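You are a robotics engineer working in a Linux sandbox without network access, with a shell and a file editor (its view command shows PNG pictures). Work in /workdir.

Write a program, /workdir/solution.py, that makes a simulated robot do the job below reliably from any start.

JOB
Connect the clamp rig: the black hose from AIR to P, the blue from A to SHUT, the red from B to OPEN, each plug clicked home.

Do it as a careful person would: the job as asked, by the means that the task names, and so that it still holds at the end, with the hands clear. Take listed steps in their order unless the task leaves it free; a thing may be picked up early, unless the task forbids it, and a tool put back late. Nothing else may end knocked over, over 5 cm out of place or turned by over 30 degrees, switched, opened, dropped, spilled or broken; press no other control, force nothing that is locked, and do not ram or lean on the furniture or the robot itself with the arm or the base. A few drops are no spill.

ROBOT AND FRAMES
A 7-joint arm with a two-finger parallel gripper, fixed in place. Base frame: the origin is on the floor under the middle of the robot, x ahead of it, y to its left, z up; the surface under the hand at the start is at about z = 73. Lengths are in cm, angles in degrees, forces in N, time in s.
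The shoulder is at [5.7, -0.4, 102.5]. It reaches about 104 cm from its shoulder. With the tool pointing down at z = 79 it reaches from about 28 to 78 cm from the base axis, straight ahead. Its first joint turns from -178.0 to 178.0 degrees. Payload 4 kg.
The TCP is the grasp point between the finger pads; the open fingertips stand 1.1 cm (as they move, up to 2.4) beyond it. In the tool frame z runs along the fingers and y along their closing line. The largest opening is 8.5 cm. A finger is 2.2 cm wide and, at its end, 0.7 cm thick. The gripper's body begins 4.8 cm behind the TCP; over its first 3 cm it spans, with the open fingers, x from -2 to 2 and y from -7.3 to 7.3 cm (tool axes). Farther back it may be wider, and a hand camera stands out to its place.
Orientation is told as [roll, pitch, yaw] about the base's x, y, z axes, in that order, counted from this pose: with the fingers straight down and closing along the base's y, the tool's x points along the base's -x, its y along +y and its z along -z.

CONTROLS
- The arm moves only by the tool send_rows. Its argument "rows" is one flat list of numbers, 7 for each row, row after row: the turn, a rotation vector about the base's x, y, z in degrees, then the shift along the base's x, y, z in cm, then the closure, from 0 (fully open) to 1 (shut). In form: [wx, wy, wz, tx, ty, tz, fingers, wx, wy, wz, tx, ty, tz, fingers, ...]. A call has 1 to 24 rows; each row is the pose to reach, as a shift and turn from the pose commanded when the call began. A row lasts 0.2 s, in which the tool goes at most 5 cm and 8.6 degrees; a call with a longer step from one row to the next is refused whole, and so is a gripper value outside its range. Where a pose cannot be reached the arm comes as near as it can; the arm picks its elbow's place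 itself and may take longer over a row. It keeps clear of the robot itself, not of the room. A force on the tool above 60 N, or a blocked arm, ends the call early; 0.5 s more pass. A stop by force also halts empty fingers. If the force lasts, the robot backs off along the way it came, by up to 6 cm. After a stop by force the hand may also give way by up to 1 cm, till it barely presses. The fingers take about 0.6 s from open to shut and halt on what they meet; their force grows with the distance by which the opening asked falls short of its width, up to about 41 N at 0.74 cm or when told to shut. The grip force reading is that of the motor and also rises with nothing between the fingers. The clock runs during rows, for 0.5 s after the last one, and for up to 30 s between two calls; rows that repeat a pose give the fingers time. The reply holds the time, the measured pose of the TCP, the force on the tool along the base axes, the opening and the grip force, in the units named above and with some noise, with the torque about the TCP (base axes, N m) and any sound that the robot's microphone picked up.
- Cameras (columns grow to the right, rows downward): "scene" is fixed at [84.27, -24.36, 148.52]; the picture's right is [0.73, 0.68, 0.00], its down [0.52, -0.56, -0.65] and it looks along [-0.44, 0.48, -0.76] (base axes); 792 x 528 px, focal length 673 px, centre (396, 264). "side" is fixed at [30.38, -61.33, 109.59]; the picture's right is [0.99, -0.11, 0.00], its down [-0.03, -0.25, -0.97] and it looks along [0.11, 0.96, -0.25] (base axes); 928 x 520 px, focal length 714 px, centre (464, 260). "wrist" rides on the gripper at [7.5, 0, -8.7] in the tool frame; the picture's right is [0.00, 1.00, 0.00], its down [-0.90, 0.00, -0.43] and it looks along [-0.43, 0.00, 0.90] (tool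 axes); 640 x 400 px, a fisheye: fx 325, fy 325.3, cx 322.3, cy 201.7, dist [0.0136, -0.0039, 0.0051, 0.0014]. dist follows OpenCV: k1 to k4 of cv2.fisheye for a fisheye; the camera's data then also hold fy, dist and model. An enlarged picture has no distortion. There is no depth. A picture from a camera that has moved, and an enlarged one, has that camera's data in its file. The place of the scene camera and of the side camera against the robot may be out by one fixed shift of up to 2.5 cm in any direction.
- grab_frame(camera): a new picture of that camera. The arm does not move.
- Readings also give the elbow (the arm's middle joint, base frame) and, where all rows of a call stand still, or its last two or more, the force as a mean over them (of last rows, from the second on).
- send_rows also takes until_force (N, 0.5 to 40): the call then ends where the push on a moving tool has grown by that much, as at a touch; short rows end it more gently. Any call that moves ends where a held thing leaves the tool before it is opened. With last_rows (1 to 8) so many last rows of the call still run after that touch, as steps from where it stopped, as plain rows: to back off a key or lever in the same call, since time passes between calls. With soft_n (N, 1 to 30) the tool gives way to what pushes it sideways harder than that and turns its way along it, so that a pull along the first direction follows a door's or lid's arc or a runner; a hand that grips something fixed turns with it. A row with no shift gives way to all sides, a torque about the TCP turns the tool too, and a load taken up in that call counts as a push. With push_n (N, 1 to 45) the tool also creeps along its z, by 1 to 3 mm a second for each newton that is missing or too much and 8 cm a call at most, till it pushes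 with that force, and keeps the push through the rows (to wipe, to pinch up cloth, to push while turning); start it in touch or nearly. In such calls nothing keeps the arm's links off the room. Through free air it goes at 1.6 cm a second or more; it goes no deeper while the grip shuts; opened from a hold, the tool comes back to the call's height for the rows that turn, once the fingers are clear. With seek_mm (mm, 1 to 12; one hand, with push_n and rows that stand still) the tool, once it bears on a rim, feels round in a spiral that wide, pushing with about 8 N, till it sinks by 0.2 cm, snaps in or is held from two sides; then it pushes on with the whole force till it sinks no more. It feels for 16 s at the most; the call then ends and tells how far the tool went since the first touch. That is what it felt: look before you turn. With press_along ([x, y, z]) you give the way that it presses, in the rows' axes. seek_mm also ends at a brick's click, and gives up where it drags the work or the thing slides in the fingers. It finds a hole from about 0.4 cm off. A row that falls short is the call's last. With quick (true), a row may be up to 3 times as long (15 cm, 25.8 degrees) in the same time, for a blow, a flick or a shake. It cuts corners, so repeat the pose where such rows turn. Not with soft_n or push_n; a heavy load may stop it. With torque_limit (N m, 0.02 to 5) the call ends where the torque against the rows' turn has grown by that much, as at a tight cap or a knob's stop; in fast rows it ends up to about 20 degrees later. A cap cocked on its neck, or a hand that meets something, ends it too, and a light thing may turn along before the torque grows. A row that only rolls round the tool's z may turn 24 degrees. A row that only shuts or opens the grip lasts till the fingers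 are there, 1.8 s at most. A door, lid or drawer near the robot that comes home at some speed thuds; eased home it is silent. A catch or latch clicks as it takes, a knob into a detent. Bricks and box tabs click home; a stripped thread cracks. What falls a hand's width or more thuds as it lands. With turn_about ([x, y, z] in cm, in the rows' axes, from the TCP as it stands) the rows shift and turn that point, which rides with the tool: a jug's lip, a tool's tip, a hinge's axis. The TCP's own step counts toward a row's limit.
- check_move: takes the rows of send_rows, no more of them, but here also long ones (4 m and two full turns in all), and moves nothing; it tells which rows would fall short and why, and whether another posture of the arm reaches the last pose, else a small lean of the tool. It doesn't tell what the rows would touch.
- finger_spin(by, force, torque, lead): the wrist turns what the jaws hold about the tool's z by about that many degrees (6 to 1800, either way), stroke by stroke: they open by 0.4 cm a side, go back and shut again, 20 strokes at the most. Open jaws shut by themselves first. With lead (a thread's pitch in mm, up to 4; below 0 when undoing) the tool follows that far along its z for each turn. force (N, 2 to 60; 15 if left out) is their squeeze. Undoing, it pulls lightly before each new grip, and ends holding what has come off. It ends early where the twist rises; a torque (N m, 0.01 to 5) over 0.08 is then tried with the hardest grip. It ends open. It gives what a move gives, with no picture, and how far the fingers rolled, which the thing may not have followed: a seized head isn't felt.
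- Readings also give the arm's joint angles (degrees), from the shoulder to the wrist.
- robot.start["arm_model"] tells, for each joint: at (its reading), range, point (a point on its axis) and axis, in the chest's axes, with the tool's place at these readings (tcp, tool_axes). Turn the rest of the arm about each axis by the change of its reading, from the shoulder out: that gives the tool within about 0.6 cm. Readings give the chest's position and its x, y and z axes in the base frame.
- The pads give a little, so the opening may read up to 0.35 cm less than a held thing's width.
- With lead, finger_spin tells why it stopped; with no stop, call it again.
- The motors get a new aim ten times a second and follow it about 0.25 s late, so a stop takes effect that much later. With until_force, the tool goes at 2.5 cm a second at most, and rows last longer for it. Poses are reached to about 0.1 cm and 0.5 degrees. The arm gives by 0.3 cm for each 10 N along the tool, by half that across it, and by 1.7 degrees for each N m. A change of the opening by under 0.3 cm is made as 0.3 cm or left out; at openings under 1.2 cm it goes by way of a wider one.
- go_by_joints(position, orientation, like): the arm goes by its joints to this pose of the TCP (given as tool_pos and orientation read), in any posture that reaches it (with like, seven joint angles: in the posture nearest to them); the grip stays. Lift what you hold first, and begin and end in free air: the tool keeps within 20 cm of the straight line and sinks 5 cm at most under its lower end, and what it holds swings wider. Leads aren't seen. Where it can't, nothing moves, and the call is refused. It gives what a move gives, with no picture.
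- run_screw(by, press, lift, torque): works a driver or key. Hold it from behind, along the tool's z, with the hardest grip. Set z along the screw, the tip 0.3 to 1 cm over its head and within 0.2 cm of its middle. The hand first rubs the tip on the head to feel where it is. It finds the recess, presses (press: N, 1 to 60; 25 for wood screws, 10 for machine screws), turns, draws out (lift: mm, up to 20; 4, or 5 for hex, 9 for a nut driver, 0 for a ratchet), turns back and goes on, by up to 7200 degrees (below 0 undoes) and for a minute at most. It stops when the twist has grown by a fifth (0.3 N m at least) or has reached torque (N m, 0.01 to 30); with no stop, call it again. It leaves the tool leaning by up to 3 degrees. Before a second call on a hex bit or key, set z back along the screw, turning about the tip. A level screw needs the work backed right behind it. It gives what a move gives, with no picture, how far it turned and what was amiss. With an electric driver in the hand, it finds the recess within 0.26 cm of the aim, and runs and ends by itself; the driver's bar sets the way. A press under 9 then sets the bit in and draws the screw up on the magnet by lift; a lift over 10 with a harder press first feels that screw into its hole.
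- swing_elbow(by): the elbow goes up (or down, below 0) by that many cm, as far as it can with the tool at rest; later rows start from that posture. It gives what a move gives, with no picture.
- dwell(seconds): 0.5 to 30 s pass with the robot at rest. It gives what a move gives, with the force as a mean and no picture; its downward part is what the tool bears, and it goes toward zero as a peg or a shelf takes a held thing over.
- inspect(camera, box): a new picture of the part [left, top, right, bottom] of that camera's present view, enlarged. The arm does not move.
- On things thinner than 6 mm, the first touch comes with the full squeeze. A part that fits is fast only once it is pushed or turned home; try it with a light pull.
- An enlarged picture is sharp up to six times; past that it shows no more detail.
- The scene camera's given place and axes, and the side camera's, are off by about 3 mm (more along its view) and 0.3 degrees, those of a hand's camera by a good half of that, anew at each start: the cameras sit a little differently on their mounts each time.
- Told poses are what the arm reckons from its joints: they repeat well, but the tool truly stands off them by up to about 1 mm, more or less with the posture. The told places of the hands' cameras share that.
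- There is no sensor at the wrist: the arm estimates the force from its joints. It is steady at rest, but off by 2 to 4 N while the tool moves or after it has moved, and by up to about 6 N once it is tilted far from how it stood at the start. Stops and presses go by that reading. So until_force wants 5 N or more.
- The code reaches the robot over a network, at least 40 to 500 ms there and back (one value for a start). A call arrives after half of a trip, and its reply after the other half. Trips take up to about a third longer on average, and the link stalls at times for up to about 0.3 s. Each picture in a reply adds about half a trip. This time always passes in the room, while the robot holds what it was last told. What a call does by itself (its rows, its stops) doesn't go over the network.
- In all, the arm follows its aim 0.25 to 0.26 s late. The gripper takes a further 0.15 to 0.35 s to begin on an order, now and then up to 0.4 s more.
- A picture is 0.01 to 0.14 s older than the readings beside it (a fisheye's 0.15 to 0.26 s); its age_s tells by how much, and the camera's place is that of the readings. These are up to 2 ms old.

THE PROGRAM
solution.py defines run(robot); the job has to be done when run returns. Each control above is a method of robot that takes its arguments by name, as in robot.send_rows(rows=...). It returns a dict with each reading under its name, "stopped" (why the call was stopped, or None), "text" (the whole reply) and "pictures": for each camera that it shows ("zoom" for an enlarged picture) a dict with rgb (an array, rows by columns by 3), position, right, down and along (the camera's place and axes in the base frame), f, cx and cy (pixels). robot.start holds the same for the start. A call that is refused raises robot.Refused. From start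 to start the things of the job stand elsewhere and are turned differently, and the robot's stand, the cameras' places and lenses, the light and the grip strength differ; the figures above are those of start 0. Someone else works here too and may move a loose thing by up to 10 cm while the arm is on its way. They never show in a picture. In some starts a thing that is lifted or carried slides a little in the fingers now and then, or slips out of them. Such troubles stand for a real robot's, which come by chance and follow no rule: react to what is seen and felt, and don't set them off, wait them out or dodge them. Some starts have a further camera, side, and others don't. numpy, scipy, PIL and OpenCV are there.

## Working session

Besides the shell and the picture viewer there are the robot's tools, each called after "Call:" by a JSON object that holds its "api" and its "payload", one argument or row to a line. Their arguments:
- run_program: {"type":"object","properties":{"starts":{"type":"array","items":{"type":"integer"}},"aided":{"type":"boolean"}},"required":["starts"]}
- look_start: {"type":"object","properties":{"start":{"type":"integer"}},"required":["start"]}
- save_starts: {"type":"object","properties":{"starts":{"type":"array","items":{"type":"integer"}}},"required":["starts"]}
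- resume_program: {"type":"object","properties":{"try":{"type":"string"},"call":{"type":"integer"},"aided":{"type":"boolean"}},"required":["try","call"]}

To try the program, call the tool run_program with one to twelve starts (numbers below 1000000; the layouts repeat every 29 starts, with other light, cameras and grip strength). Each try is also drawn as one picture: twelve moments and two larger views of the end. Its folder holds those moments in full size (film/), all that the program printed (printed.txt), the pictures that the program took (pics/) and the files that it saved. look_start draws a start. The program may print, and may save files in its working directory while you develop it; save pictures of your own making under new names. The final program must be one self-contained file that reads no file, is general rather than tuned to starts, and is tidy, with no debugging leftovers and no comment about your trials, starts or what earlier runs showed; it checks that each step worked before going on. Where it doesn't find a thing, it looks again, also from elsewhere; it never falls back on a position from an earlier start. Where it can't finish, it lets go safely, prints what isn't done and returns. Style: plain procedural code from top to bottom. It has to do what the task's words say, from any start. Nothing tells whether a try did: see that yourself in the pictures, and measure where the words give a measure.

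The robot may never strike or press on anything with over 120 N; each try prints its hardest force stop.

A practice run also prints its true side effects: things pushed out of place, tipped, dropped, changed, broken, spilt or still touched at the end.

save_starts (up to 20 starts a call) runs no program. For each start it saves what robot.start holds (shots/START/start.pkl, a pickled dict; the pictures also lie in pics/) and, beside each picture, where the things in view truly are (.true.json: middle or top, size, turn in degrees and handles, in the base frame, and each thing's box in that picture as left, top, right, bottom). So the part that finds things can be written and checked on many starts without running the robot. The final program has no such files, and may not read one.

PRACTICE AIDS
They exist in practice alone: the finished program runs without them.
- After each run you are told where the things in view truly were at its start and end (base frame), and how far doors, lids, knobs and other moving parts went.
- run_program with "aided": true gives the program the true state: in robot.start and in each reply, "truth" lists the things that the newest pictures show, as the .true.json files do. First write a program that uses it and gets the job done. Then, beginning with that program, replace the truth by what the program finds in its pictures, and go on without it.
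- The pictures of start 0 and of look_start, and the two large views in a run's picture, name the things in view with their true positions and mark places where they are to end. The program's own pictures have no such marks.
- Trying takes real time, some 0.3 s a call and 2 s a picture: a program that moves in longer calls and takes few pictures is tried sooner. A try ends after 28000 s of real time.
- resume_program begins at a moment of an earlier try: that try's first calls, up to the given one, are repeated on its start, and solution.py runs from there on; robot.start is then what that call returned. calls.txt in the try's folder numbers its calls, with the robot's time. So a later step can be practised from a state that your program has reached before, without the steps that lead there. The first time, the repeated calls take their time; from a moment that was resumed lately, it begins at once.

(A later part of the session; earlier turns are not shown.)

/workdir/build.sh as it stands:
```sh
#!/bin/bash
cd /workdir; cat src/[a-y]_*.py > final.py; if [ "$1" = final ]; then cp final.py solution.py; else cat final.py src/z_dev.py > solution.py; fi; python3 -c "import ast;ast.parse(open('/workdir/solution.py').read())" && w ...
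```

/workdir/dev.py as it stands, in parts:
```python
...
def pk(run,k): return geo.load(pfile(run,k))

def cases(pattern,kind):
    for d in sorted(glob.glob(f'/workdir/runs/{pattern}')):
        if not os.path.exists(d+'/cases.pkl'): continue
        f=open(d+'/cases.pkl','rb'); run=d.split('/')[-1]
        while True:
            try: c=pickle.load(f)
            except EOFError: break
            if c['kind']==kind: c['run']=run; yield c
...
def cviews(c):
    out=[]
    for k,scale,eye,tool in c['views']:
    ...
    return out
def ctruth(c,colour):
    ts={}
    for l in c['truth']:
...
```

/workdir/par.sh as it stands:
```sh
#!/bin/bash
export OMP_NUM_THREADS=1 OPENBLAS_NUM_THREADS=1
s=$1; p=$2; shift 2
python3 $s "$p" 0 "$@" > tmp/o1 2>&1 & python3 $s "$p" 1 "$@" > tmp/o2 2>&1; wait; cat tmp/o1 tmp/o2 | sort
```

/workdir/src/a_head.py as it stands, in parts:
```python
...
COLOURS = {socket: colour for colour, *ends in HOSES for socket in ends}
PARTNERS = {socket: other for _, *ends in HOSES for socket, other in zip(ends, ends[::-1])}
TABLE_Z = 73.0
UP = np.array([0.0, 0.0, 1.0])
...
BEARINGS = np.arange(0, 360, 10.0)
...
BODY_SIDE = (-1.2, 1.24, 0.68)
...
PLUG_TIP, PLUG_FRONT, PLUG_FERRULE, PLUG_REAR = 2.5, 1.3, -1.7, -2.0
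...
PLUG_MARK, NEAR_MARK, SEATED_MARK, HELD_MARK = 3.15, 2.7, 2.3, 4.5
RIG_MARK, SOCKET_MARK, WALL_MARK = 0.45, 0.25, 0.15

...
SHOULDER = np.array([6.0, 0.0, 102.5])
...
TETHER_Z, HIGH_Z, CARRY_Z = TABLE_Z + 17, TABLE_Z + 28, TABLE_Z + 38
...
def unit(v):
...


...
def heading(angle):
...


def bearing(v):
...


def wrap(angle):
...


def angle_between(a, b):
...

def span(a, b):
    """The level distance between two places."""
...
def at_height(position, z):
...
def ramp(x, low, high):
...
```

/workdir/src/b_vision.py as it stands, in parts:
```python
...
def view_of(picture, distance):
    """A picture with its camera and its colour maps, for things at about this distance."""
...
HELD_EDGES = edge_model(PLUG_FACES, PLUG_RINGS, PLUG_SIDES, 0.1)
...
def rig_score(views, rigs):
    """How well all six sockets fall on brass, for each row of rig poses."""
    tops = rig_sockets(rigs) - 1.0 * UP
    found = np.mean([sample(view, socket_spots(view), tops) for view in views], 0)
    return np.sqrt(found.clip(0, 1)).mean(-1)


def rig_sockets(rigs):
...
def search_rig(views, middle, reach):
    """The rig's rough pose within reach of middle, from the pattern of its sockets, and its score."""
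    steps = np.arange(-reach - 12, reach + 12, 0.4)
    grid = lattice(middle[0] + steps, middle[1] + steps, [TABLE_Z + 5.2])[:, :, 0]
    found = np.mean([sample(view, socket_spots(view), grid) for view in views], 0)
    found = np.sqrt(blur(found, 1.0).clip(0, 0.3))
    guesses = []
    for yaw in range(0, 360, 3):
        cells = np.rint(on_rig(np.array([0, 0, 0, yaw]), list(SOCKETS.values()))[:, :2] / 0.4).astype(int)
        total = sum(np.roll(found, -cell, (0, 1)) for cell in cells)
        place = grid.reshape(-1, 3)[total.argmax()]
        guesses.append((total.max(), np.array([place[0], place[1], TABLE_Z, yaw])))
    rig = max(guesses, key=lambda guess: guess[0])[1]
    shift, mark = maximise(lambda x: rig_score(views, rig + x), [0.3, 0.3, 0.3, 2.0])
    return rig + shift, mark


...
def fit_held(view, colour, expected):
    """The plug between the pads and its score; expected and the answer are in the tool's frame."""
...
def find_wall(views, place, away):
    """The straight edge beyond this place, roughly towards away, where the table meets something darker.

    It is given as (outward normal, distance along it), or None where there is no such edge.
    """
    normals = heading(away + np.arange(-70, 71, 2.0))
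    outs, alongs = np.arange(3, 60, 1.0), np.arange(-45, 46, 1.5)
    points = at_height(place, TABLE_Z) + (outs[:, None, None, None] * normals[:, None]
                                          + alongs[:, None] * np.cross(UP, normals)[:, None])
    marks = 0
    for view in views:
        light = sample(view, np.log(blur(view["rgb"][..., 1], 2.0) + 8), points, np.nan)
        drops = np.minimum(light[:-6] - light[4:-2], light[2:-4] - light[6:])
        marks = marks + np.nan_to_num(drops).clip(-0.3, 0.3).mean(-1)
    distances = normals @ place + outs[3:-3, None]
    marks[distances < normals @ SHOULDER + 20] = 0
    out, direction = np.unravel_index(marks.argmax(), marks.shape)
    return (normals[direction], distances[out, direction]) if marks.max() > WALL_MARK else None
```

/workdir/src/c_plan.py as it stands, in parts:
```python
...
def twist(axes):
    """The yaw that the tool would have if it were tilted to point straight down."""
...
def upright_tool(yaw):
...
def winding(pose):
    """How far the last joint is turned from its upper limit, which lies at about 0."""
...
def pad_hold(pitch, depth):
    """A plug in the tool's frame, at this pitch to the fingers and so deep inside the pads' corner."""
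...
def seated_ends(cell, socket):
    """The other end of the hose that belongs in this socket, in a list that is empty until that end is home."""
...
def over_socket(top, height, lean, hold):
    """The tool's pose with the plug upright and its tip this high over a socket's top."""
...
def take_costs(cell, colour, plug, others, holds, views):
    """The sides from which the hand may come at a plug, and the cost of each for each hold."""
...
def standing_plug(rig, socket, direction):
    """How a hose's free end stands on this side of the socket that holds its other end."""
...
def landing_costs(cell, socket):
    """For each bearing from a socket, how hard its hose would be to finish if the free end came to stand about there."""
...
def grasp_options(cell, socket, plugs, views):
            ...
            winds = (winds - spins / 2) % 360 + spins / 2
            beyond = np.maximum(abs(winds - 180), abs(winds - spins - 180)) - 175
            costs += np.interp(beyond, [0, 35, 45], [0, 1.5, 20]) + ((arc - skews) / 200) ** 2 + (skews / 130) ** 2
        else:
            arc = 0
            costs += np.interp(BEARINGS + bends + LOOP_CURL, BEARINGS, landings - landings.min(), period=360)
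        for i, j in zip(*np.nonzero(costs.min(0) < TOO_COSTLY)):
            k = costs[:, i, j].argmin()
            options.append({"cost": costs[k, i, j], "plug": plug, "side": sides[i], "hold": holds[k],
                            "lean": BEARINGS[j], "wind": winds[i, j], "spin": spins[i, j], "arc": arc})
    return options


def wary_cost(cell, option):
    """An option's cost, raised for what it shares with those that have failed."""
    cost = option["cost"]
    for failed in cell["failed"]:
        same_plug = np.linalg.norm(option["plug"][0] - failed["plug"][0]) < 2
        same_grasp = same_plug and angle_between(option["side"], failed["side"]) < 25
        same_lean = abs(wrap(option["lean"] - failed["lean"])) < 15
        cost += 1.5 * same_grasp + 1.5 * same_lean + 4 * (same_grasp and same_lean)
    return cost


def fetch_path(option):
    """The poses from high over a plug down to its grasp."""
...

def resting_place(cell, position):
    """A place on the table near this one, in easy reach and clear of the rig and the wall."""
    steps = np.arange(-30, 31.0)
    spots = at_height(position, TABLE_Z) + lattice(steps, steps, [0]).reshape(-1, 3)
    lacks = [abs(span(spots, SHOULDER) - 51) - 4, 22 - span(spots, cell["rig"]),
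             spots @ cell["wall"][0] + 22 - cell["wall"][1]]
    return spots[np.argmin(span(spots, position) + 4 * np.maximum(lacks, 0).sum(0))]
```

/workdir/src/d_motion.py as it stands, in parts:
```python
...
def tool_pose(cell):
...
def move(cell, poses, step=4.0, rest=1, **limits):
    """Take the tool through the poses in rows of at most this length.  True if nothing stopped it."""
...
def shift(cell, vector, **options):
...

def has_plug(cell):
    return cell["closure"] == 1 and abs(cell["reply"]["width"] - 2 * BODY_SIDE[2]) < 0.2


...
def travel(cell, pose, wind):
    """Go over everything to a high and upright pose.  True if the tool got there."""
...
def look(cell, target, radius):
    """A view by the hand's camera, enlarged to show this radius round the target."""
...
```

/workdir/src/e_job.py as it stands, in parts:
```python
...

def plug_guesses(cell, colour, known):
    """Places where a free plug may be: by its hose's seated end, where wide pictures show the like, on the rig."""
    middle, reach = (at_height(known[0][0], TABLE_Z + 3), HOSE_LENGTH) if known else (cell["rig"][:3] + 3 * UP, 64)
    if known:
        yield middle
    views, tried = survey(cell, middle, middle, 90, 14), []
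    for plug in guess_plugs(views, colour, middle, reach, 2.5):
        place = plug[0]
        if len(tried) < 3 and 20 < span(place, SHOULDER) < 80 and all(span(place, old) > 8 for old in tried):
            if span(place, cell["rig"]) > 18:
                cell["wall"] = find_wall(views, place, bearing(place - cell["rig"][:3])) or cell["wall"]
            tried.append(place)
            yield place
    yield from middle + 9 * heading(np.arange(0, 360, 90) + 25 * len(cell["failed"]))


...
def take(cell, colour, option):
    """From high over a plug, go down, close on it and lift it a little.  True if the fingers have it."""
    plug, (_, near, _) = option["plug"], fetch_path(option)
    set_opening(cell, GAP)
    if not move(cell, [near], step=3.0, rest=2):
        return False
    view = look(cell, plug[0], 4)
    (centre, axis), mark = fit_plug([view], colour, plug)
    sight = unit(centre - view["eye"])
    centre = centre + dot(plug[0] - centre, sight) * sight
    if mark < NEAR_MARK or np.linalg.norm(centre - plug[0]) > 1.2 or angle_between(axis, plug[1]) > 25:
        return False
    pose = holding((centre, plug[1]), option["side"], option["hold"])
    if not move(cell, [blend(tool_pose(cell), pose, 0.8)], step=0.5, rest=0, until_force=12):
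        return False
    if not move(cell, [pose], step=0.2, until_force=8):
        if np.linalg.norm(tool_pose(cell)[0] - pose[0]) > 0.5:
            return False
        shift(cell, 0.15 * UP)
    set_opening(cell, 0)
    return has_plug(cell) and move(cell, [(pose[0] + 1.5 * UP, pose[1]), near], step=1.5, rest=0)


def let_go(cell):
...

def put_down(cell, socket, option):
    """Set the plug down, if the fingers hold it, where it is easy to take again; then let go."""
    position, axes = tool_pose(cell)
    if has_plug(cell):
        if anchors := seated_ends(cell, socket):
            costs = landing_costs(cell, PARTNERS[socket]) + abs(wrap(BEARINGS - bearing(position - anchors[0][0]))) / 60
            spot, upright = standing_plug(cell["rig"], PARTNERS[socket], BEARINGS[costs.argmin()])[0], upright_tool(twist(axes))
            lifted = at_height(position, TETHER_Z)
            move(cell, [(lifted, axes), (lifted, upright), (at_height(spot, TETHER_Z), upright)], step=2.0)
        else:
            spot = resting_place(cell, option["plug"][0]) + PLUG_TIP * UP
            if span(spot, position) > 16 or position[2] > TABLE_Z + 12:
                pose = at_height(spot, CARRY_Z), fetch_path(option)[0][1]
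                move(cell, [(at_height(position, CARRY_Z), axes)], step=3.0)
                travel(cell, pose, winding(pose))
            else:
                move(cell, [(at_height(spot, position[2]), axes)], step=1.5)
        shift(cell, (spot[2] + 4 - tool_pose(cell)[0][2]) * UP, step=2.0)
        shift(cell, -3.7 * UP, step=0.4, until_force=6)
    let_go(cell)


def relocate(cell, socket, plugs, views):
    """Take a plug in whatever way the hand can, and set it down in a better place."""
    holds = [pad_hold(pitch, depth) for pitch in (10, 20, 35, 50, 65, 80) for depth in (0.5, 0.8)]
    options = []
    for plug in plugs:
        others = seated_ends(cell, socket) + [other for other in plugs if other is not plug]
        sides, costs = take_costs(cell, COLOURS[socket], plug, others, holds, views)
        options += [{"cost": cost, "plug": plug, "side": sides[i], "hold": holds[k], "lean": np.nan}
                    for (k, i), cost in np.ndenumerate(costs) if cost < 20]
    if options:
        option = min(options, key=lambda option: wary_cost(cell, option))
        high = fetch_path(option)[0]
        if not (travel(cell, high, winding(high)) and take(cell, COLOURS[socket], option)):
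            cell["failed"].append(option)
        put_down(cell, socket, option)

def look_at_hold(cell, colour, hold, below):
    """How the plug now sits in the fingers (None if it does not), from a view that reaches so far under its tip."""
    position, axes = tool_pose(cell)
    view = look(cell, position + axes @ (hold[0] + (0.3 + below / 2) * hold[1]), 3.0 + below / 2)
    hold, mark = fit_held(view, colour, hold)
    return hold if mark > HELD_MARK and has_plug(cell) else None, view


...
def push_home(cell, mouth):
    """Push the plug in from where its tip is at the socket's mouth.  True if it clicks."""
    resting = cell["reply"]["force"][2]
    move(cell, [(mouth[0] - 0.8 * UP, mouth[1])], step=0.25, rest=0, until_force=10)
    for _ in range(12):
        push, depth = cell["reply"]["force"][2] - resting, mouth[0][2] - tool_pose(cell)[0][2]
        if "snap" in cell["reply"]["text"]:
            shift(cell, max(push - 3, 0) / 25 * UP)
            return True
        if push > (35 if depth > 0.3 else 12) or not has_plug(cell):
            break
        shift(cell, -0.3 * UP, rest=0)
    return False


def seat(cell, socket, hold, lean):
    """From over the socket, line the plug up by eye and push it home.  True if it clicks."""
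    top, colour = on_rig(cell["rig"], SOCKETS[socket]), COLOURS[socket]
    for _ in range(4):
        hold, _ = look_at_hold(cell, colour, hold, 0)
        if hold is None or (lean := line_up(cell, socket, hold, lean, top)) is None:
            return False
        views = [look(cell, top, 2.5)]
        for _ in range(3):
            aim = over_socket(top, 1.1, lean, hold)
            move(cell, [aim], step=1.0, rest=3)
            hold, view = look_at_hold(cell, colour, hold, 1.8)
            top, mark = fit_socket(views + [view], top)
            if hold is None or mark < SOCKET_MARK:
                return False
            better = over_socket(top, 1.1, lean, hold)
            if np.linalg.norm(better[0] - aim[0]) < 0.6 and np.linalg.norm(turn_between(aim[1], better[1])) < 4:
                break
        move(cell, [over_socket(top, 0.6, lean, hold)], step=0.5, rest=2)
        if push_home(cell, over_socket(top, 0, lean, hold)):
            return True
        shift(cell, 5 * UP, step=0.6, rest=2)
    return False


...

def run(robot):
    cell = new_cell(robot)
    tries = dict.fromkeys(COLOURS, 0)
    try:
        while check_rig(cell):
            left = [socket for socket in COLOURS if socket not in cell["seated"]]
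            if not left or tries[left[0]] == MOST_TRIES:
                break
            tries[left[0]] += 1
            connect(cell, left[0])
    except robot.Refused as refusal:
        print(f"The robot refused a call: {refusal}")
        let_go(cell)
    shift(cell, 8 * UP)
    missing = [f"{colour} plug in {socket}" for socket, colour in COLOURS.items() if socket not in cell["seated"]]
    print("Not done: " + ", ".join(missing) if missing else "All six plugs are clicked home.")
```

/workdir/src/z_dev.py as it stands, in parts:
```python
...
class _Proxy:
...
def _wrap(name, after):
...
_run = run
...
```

```bash
cd /workdir; python3 - <<'E'
def sub(f,a,b,n=1):
    s=open(f).read(); assert s.count(a)>=1,(f,a); open(f,'w').write(s.replace(a,b,n))
V='src/b_vision.py'; J='src/e_job.py'; P='src/c_plan.py'; M='src/d_motion.py'; H='src/a_head.py'
sub(V,"tops = rig_sockets(rigs) - 1.0 * UP","tops = rig_sockets(rigs) - 1.5 * UP")
sub(V,"[TABLE_Z + 5.2]","[TABLE_Z + 5.0]")
sub(V,"normals @ SHOULDER + 20]","normals @ SHOULDER + 27]")
sub(H,"RIG_MARK, SOCKET_MARK, WALL_MARK = 0.45, 0.25, 0.15","RIG_MARK, SOCKET_MARK, WALL_MARK = 0.45, 0.25, 0.12")
sub(J,'''def plug_guesses(cell, colour, known):''','''def scene_view(cell):
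    """The fixed camera's first picture, with the camera shifted till the rig shows where it is."""
    picture = cell["robot"].start["pictures"]["scene"]
    view = view_of(picture, np.linalg.norm(picture["position"] - cell["rig"][:3]))
    seen, mark = search_rig([view], cell["rig"], 6)
    if mark > RIG_MARK and np.linalg.norm((cell["rig"] - seen)[:3]) < 4:
        view["eye"] += (cell["rig"] - seen)[:3]
    return view


def plug_guesses(cell, colour, known):''')
sub(J,'''                cell["wall"] = find_wall(views, place, bearing(place - cell["rig"][:3])) or cell["wall"]
''','''                wall = find_wall(views + [scene_view(cell)], place, bearing(place - cell["rig"][:3]))
                cell["wall"] = wall or cell["wall"]
''')
sub(J,"if push > (35 if depth > 0.3 else 12) or not has_plug(cell):","if push > (28 if depth > 0.5 else 12) or not has_plug(cell):")
sub(J,'''        views = [look(cell, top, 2.5)]
        for _ in range(3):
            aim = over_socket(top, 1.1, lean, hold)
            move(cell, [aim], step=1.0, rest=3)
            hold, view = look_at_hold(cell, colour, hold, 1.8)''','''        views, height = [look(cell, top, 2.5)], 1.1 + 1.7 * ramp(angle_between(hold[1], UP), 48, 63)
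        for _ in range(3):
            aim = over_socket(top, height, lean, hold)
            move(cell, [aim], step=1.0, rest=3)
            hold, view = look_at_hold(cell, colour, hold, height + 0.7)''')
sub(J,"better = over_socket(top, 1.1, lean, hold)","better = over_socket(top, height, lean, hold)")
# relocation
sub(M,'''def has_plug(cell):
    return cell["closure"] == 1 and abs(cell["reply"]["width"] - 2 * BODY_SIDE[2]) < 0.2
''','''def has_something(cell):
    return cell["closure"] == 1 and cell["reply"]["width"] > 0.2


def has_plug(cell):
    return has_something(cell) and abs(cell["reply"]["width"] - 2 * BODY_SIDE[2]) < 0.2
''')
sub(J,"    return has_plug(cell) and move(cell, [(pose[0] + 1.5 * UP","    return has_something(cell) and move(cell, [(pose[0] + 1.5 * UP")
s=open(J).read(); a=s.index('def put_down'); b=s.index('def look_at_hold')
open(J,'w').write(s[:a]+'''def put_down(cell, socket, option):
    """Set the plug down, if the fingers hold it, where it is easy to take again; then let go."""
    position, axes = tool_pose(cell)
    if has_something(cell):
        if anchors := seated_ends(cell, socket):
            costs = landing_costs(cell, PARTNERS[socket]) + abs(wrap(BEARINGS - bearing(position - anchors[0][0]))) / 60
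            spot = standing_plug(cell["rig"], PARTNERS[socket], BEARINGS[costs.argmin()])[0] - PLUG_TIP * UP
            lifted, upright = at_height(position, TETHER_Z), upright_tool(twist(axes))
            move(cell, [(lifted, axes), (lifted, upright), (at_height(spot, TETHER_Z), upright)], step=2.0)
        else:
            spot = resting_place(cell, option["plug"][0], option["others"])
            if span(spot, position) > 16 or position[2] > TABLE_Z + 12:
                pose = at_height(spot, CARRY_Z), fetch_path(option)[0][1]
                move(cell, [(at_height(position, CARRY_Z), axes)], step=3.0)
                travel(cell, pose, winding(pose))
            else:
                move(cell, [(at_height(position + spot - option["plug"][0], position[2]), axes)], step=1.5)
        (position, axes), (centre, axis) = tool_pose(cell), option["hold"]
        lowest = position[2] + axes[2] @ centre + min(PLUG_TIP * axes[2] @ axis, -BODY_SIDE[2])
        shift(cell, (spot[2] + 3.5 - lowest) * UP, step=2.0)
        shift(cell, -3.2 * UP, step=0.4, until_force=6)
    let_go(cell)


def relocate(cell, socket, plugs, views):
    """Take a plug, or its hose, in whatever way the hand can, and set it down in a better place."""
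    options = shifting_options(cell, socket, plugs, views)
    if options:
        option = min(options, key=lambda option: wary_cost(cell, option))
        high = fetch_path(option)[0]
        if not (travel(cell, high, winding(high)) and take(cell, COLOURS[socket], option)):
            cell["failed"].append(option)
        put_down(cell, socket, option)


'''+s[b:])
sub(P,'''def wary_cost(cell, option):''','''def shifting_options(cell, socket, plugs, views):
    """Ways to take one of the free plugs, also off centre or by its hose, only to set it down elsewhere."""
    shapes = [(pitch, depth, 0, aside) for pitch in (10, 20, 35, 50, 65, 80) for depth in (0.5, 0.8)
              for aside in (0, -0.45, 0.45)]
    shapes += [(pitch, 0.5, 3.2, aside) for pitch in (35, 80) for aside in (0, -0.85, 0.85)]
    holds = [(centre + back * axis + [0, aside, 0], axis)
             for pitch, depth, back, aside in shapes for centre, axis in [pad_hold(pitch, depth)]]
    options = []
    for plug in plugs:
        others = seated_ends(cell, socket) + [other for other in plugs if other is not plug]
        sides, costs = take_costs(cell, COLOURS[socket], plug, others, holds, views)
        options += [{"cost": cost + shapes[k][2] + abs(shapes[k][3]), "plug": plug, "others": others,
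                     "side": sides[i], "hold": holds[k], "lean": np.nan}
                    for (k, i), cost in np.ndenumerate(costs) if cost < 20]
    return options


def wary_cost(cell, option):''')
sub(P,'''"plug": plug, "side": sides[i], "hold": holds[k],
                            "lean": BEARINGS[j], "wind": winds[i, j], "spin": spins[i, j], "arc": arc})''','''"plug": plug, "others": others, "side": sides[i],
                            "hold": holds[k], "lean": BEARINGS[j], "wind": winds[i, j], "spin": spins[i, j],
                            "arc": arc})''')
sub(P,'''def resting_place(cell, position):
    """A place on the table near this one, in easy reach and clear of the rig and the wall."""''','''def resting_place(cell, position, others):
    """A place on the table near this one, in easy reach and clear of the rig, the wall and the other plugs."""''')
sub(P,'''             spots @ cell["wall"][0] + 22 - cell["wall"][1]]''','''             spots @ cell["wall"][0] + 22 - cell["wall"][1]] + [7 - span(spots, other[0]) for other in others]''')
E
cat > t33.py <<'E'
from dev import *
import dev
pat=sys.argv[1]; part=int(sys.argv[2])
for n,c in enumerate(cases(pat,'wide')):
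    if n%2!=part: continue
    vs=cviews(c); ts=[t for t in ctruth(c,c['colour']) if t['centre'][2]<75]
    if not ts: continue
    place=np.array(ts[0]['centre'])
    class R: start={'pictures':{'scene':pk(c['run'],1)}}
    cell={'robot':R,'rig':c['rig']}; w=find_wall(vs+[scene_view(cell)],place,bearing(place-c['rig'][:3]))
    print(c['run'],w and (round(float(bearing(w[0]))),round(float(w[1]),1)))
E
./par.sh t33.py "01[56]_*" | awk '{a[$1]=a[$1]" "$2$3} END{for(k in a) print k,a[k]}' | sort
cat > t34.py <<'E'
from dev import *
c=[c for c in cases('016_start17','find')][-1]; vs=cviews(c)
cell={'rig':c['rig'],'seated':c['seated'],'wall':(heading(87.),61.),'failed':[]}
for d in (2.7,2.3,1.9,1.5):
    a,b=c['found']; b=(a[0]+unit(b[0]-a[0])*d,b[1]); t0=time.time()
    os_=shifting_options(cell,'B',[a,b],vs if d==2.7 else []); o=min(os_,key=lambda o:o['cost'])
    print(d,len(os_),round(o['cost'],1),o['hold'][0].round(2),o['hold'][1].round(2),o['side'].round(2),o['plug'][0],resting_place(cell,o['plug'][0],o['others']),time.time()-t0)
E
python3 t34.py
```

```text
015_start1  (134,34.8) (135,34.3) (136,33.0) None
015_start17  (85,61.8) (85,62.1) (86,61.5) (87,60.6) (87,61.2) (87,61.3)
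015_start2  (-1,69.0) (-2,69.2) (-2,69.3) (-2,69.3)
015_start22  (87,64.6) (89,63.2) (89,63.2) (89,64.3) (89,64.3) (90,63.0)
015_start28  (0,63.2) (1,62.8) (1,62.8) (1,63.0) (2,62.0)
015_start6  (135,32.7) (136,33.0) (138,30.4)
016_start10  (88,50.9) (90,48.8) (90,49.1)
016_start11  (87,64.6) (90,63.0) (90,63.4)
016_start12  (88,59.9) (89,58.9) (91,58.0)
016_start13  (89,64.0) (90,63.5) (92,61.7)
016_start17  (86,61.4) (86,61.5) (88,60.3) (88,60.3) (88,60.3) (88,60.3) (88,60.3) (88,60.3) (88,60.3) (89,59.0)
016_start22  (87,64.6) (88,64.1) (89,63.2) (90,63.0)
016_start3  (87,60.4) (88,59.9) (89,59.4)
016_start4  (88,69.8) (89,69.1) (91,67.3)
016_start5  (134,34.2) (134,34.6) (135,33.6)
016_start7  (90,58.7) (91,57.7) (91,57.9)
016_start8  (91,57.1) (92,56.3) (92,56.3) (92,56.3) (92,56.3) (92,56.3) (93,55.0) (93,55.4)
016_start9  (87,55.8) (88,54.8) (88,55.0) (89,54.0)
2.7 10 6.9 [ 1.04 -0.85  4.62] [0.57 0.   0.82] [-0.04 -0.17  0.98] [38.77723606 38.39398812 73.70951983] [45.77723606 36.39398812 73.        ] 0.881493091583252
2.3 7 8.5 [1.04 0.   4.62] [0.57 0.   0.82] [-0.02  0.    1.  ] [38.77723606 38.39398812 73.70951983] [45.77723606 36.39398812 73.        ] 0.7247135639190674
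1.9 7 8.5 [1.04 0.   4.62] [0.57 0.   0.82] [-0.02  0.    1.  ] [38.77723606 38.39398812 73.70951983] [45.77723606 36.39398812 73.        ] 0.7561147212982178
1.5 7 8.5 [1.04 0.   4.62] [0.57 0.   0.82] [-0.02  0.    1.  ] [38.77723606 38.39398812 73.70951983] [45.77723606 36.39398812 73.        ] 0.748542308807373
```

```bash
cd /workdir; python3 - <<'E'
def sub(f,a,b,n=1):
    s=open(f).read(); assert s.count(a)>=1,(f,a); open(f,'w').write(s.replace(a,b,n))
V='src/b_vision.py'; J='src/e_job.py'; P='src/c_plan.py'; M='src/d_motion.py'; H='src/a_head.py'; Z='src/z_dev.py'
sub(P,"[(pitch, 0.5, 3.2, aside) for pitch in (35, 80) for aside in (0, -0.85, 0.85)]","[(pitch, 0.5, back, aside) for pitch, back in ((35, 3.2), (80, 4.0)) for aside in (0, -0.85, 0.85)]")
sub(P,'''- cell["wall"][1]] + [7 - span(spots, other[0]) for other in others]''','''- cell["wall"][1]]
    lacks += [5 - span(spots, centre - back * axis) for centre, axis in others for back in (0, 4, 8)]''')
sub(Z,'''def run(robot):
    _run(_Proxy(robot))''','''def run(robot):
    p = _Proxy(robot)
    if robot.start["time_s"] > 0:
        a = p.grab_frame(camera="scene"); b = p.grab_frame(camera="wrist")
        p.start = dict(b, pictures={"scene": a["pictures"]["scene"], "wrist": b["pictures"]["wrist"]})
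        _wrap("new_cell", lambda r, *a: r.update(seated=set(COLOURS)))
    _run(p)''')
E
cat > t35.py <<'E'
from dev import *
import dev
pat=sys.argv[1]; part=int(sys.argv[2]); out=[]
for n,c in enumerate(cases(pat,'held')):
    if n%6!=part: continue
    v=cviews(c)[0]; p,R=v['tool']; r=[]
    for k in (1.0,1.005):
        dev.HELD_EDGES=HE0*[k,k,k,k,1] if (HE0:=globals().setdefault('HE0',HELD_EDGES)) is not None else 0
        h,m=fit_held(v,c['colour'],c['expected']); q=p+R@(h[0]+0.25*h[1])
        tq=min([np.array(t['centre']) for l in c['truth'] for t in l if t['name']==c['colour']+' plug'],key=lambda t:np.linalg.norm(t-q))
        r+=[(q-tq)@unit(at_height(q-v['eye'],0)),m]
    if abs(r[0])<.6: out.append(r)
print(np.mean(out,0).round(3),len(out))
E
./par.sh t35.py "016_*"; ./build.sh; grep -n "connect SHUT" runs/016_start17/log.txt
```

```text
[-0.081  8.468 -0.016  8.46 ] 24
[-0.082  8.892 -0.016  8.883] 24
1314 solution.py
43:[184 p47 383s] == connect SHUT True cpu 24
```

```bash
cd /workdir; ls; wc -l src/*; cat build.sh; cat src/a_head.py
```

```text
body.py
build.sh
dev.py
final.py
fk.py
geo.py
lg.sh
lib0.py
lib1.py
m.py
mont.py
par.sh
pics
runs
shots
solution.py
src
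src_013
start0
summary.txt
t1.py
t10.py
t11.py
t12.py
t13.py
t14.py
t15.py
t16.py
t17.py
t18.py
t19.py
t2.py
t20.py
t21.py
t22.py
t23.py
t24.py
t25.py
t26.py
t27.py
t28.py
t29.py
t3.py
t30.py
t31.py
t32.py
t33.py
t34.py
t35.py
t4.py
t5.py
t6.py
t7.py
t8.py
t9.py
tmp
  134 src/a_head.py
  328 src/b_vision.py
  345 src/c_plan.py
  141 src/d_motion.py
  270 src/e_job.py
   96 src/z_dev.py
 1314 total
#!/bin/bash
cd /workdir; cat src/[a-y]_*.py > final.py; if [ "$1" = final ]; then cp final.py solution.py; else cat final.py src/z_dev.py > solution.py; fi; python3 -c "import ast;ast.parse(open('/workdir/solution.py').read())" && wc -l solution.py
"""Connect the clamp rig: black hose AIR-P, blue hose A-SHUT, red hose B-OPEN.

Lengths are in cm, angles in degrees.  A pose is (position, 3x3 axes).  A plug is
(centre of its body, unit axis towards its tip).
"""
import cv2
import numpy as np
from scipy import ndimage
from scipy.spatial.transform import Rotation

HOSES = [("black", "AIR", "P"), ("blue", "A", "SHUT"), ("red", "B", "OPEN")]
COLOURS = {socket: colour for colour, *ends in HOSES for socket in ends}
PARTNERS = {socket: other for _, *ends in HOSES for socket, other in zip(ends, ends[::-1])}
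TABLE_Z = 73.0
UP = np.array([0.0, 0.0, 1.0])
TOOL_DOWN = np.diag([-1.0, 1.0, -1.0])
BEARINGS = np.arange(0, 360, 10.0)

# The rig in its own frame, whose origin lies on the table under the middle of the plate.
SOCKETS = {"AIR": (-9.97, -0.8, 6.0), "P": (-2.65, -5.1, 6.0), "A": (2.15, -5.1, 6.0),
           "SHUT": (-3.85, 5.15, 6.6), "B": (6.95, -5.1, 6.0), "OPEN": (5.15, 5.1, 6.6)}
PLATE = (-13.5, 13.5, -9.5, 9.5, 1.0)
BLOCKS = [(-4.9, 9.15, -6.85, -3.35, 4.5), (9.2, 11.7, -6.7, -3.7, 4.2), (11.7, 14.7, -6.9, -3.5, 4.5),
          (-12.2, -7.7, -2.6, 8.0, 4.5), (-11.9, -7.9, 3.2, 7.2, 7.3), (-5.25, 6.55, 3.2, 7.1, 5.2),
          (6.6, 10.0, 3.6, 6.6, 4.3), (11.3, 13.3, 3.1, 6.8, 4.6)]

# Turned parts, along their axes.  Faces: (place, radius, radius of what stands out of it, way it faces).
# Rings: (place, radius).  Sides: (from, to, radius).
PLUG_FACES = [(2.5, 0.17, 0.0, 1), (1.3, 0.62, 0.29, 1), (-1.3, 0.59, 0.45, -1), (-2.0, 0.35, 0.3, -1)]
PLUG_RINGS = [(2.36, 0.29), (1.99, 0.29), (1.76, 0.29), (-1.2, 0.68), (-1.91, 0.45)]
PLUG_SIDES = [(2.0, 2.36, 0.29), (1.4, 1.76, 0.29), (-1.91, -1.3, 0.45)]
BODY_SIDE = (-1.2, 1.24, 0.68)
SOCKET_FACES = [(0.0, 0.36, 0.0, 1), (0.0, 0.425, 0.0, 1), (-0.04, 0.73, 0.0, 1)]
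SOCKET_RINGS = [(0.0, 0.36), (0.0, 0.425), (-0.04, 0.73)]
SOCKET_SIDES = [(-0.8, -0.07, 0.75)]
PLUG_TIP, PLUG_FRONT, PLUG_FERRULE, PLUG_REAR = 2.5, 1.3, -1.7, -2.0
HOSE_LENGTH, LOOP_WIDTH, LOOP_CURL = 32.0, 6.6, 18.0

# The scores above which the pictures are taken to show a thing.
PLUG_MARK, NEAR_MARK, SEATED_MARK, HELD_MARK = 3.15, 2.7, 2.3, 4.5
RIG_MARK, SOCKET_MARK, WALL_MARK = 0.45, 0.25, 0.12

# The arm, and the hand as boxes (x, |y|, z ranges in the tool's frame); the fingers' y counts from their pads.
SHOULDER = np.array([6.0, 0.0, 102.5])
UPPER_ARM, FOREARM, WRIST_TO_TCP = 42.07, 31.4, 30.95
FINGER_BOXES = [(-1.1, 1.1, 0, 0.8, 1.5, 2.43), (-1.1, 1.1, 0, 1.3, -1.4, 1.5),
                (-1.4, 1.4, 0, 3.0, -3.4, -1.4), (-2.0, 2.0, 0, 4.2, -5.0, -3.4)]
BODY_BOXES = [(-2.0, 2.0, 0, 6.6, -10.4, -5.0), (-3.75, 3.75, 0, 3.75, -31.0, -10.4),
              (-5.4, -3.1, 0, 1.7, -12.3, -8.3), (3.75, 9.8, 0, 2.2, -12.4, -8.5),
              (3.3, 7.7, 0, 4.3, -16.5, -14.2)]
PAD_CORNER = np.array([-1.1, 0.0, 2.43])
FULL_OPENING, GAP = 8.5, 2.7
TETHER_Z, HIGH_Z, CARRY_Z = TABLE_Z + 17, TABLE_Z + 28, TABLE_Z + 38
HOVER = 5.5
TOO_COSTLY = 13.0
MOST_TRIES = 8


# ---------------------------------------------------------------- geometry

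def unit(v):
    return v / (np.linalg.norm(v, axis=-1, keepdims=True) + 1e-12)


def dot(a, b):
    return np.sum(a * b, axis=-1, keepdims=True)


def turn(vector):
    return Rotation.from_rotvec(vector, degrees=True).as_matrix()


def turn_between(axes, other):
    return Rotation.from_matrix(other @ np.swapaxes(axes, -1, -2)).as_rotvec(degrees=True)


def heading(angle):
    angle = np.radians(angle)
    return np.stack([np.cos(angle), np.sin(angle), np.zeros_like(angle)], -1)


def bearing(v):
    return np.degrees(np.arctan2(v[..., 1], v[..., 0]))


def wrap(angle):
    return (angle + 180) % 360 - 180


def angle_between(a, b):
    return np.degrees(np.arccos(np.clip(dot(unit(a), unit(b))[..., 0], -1, 1)))


def span(a, b):
    """The level distance between two places."""
    return np.linalg.norm(a[..., :2] - b[..., :2], axis=-1)


def at_height(position, z):
    return position * [1, 1, 0] + z * UP


def across(axis):
    """Two unit vectors at right angles to the axis and to each other."""
    first = unit(np.cross(axis, UP if abs(axis[2]) < 0.8 else [1.0, 0, 0]))
    return first, np.cross(axis, first)


def ramp(x, low, high):
    return np.clip((x - low) / (high - low), 0, 1)


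def lattice(*steps):
    return np.stack(np.meshgrid(*steps, indexing="ij"), -1)


def on_rig(rig, points):
    """Points of the rig's frame in the base frame; rig is (x, y, z, yaw)."""
    return rig[:3] + np.asarray(points, float) @ turn(rig[3] * UP).T


def maximise(score, spread, rounds=10, count=200):
    """Cross-entropy search round zero.  score rates rows of parameters."""
    rng = np.random.default_rng(0)
    best, mean, shape = np.zeros(len(spread)), np.zeros(len(spread)), np.diag(np.square(spread))
    for _ in range(rounds):
        tries = np.vstack([best, mean, rng.multivariate_normal(mean, shape, count)])
        marks = score(tries)
        elite = tries[np.argsort(-marks)[:count // 8]]
        best, steps = elite[0], elite - mean
        mean, shape = elite.mean(0), 0.2 * shape + 0.8 * steps.T @ steps / len(elite)
    return best, marks.max()
```

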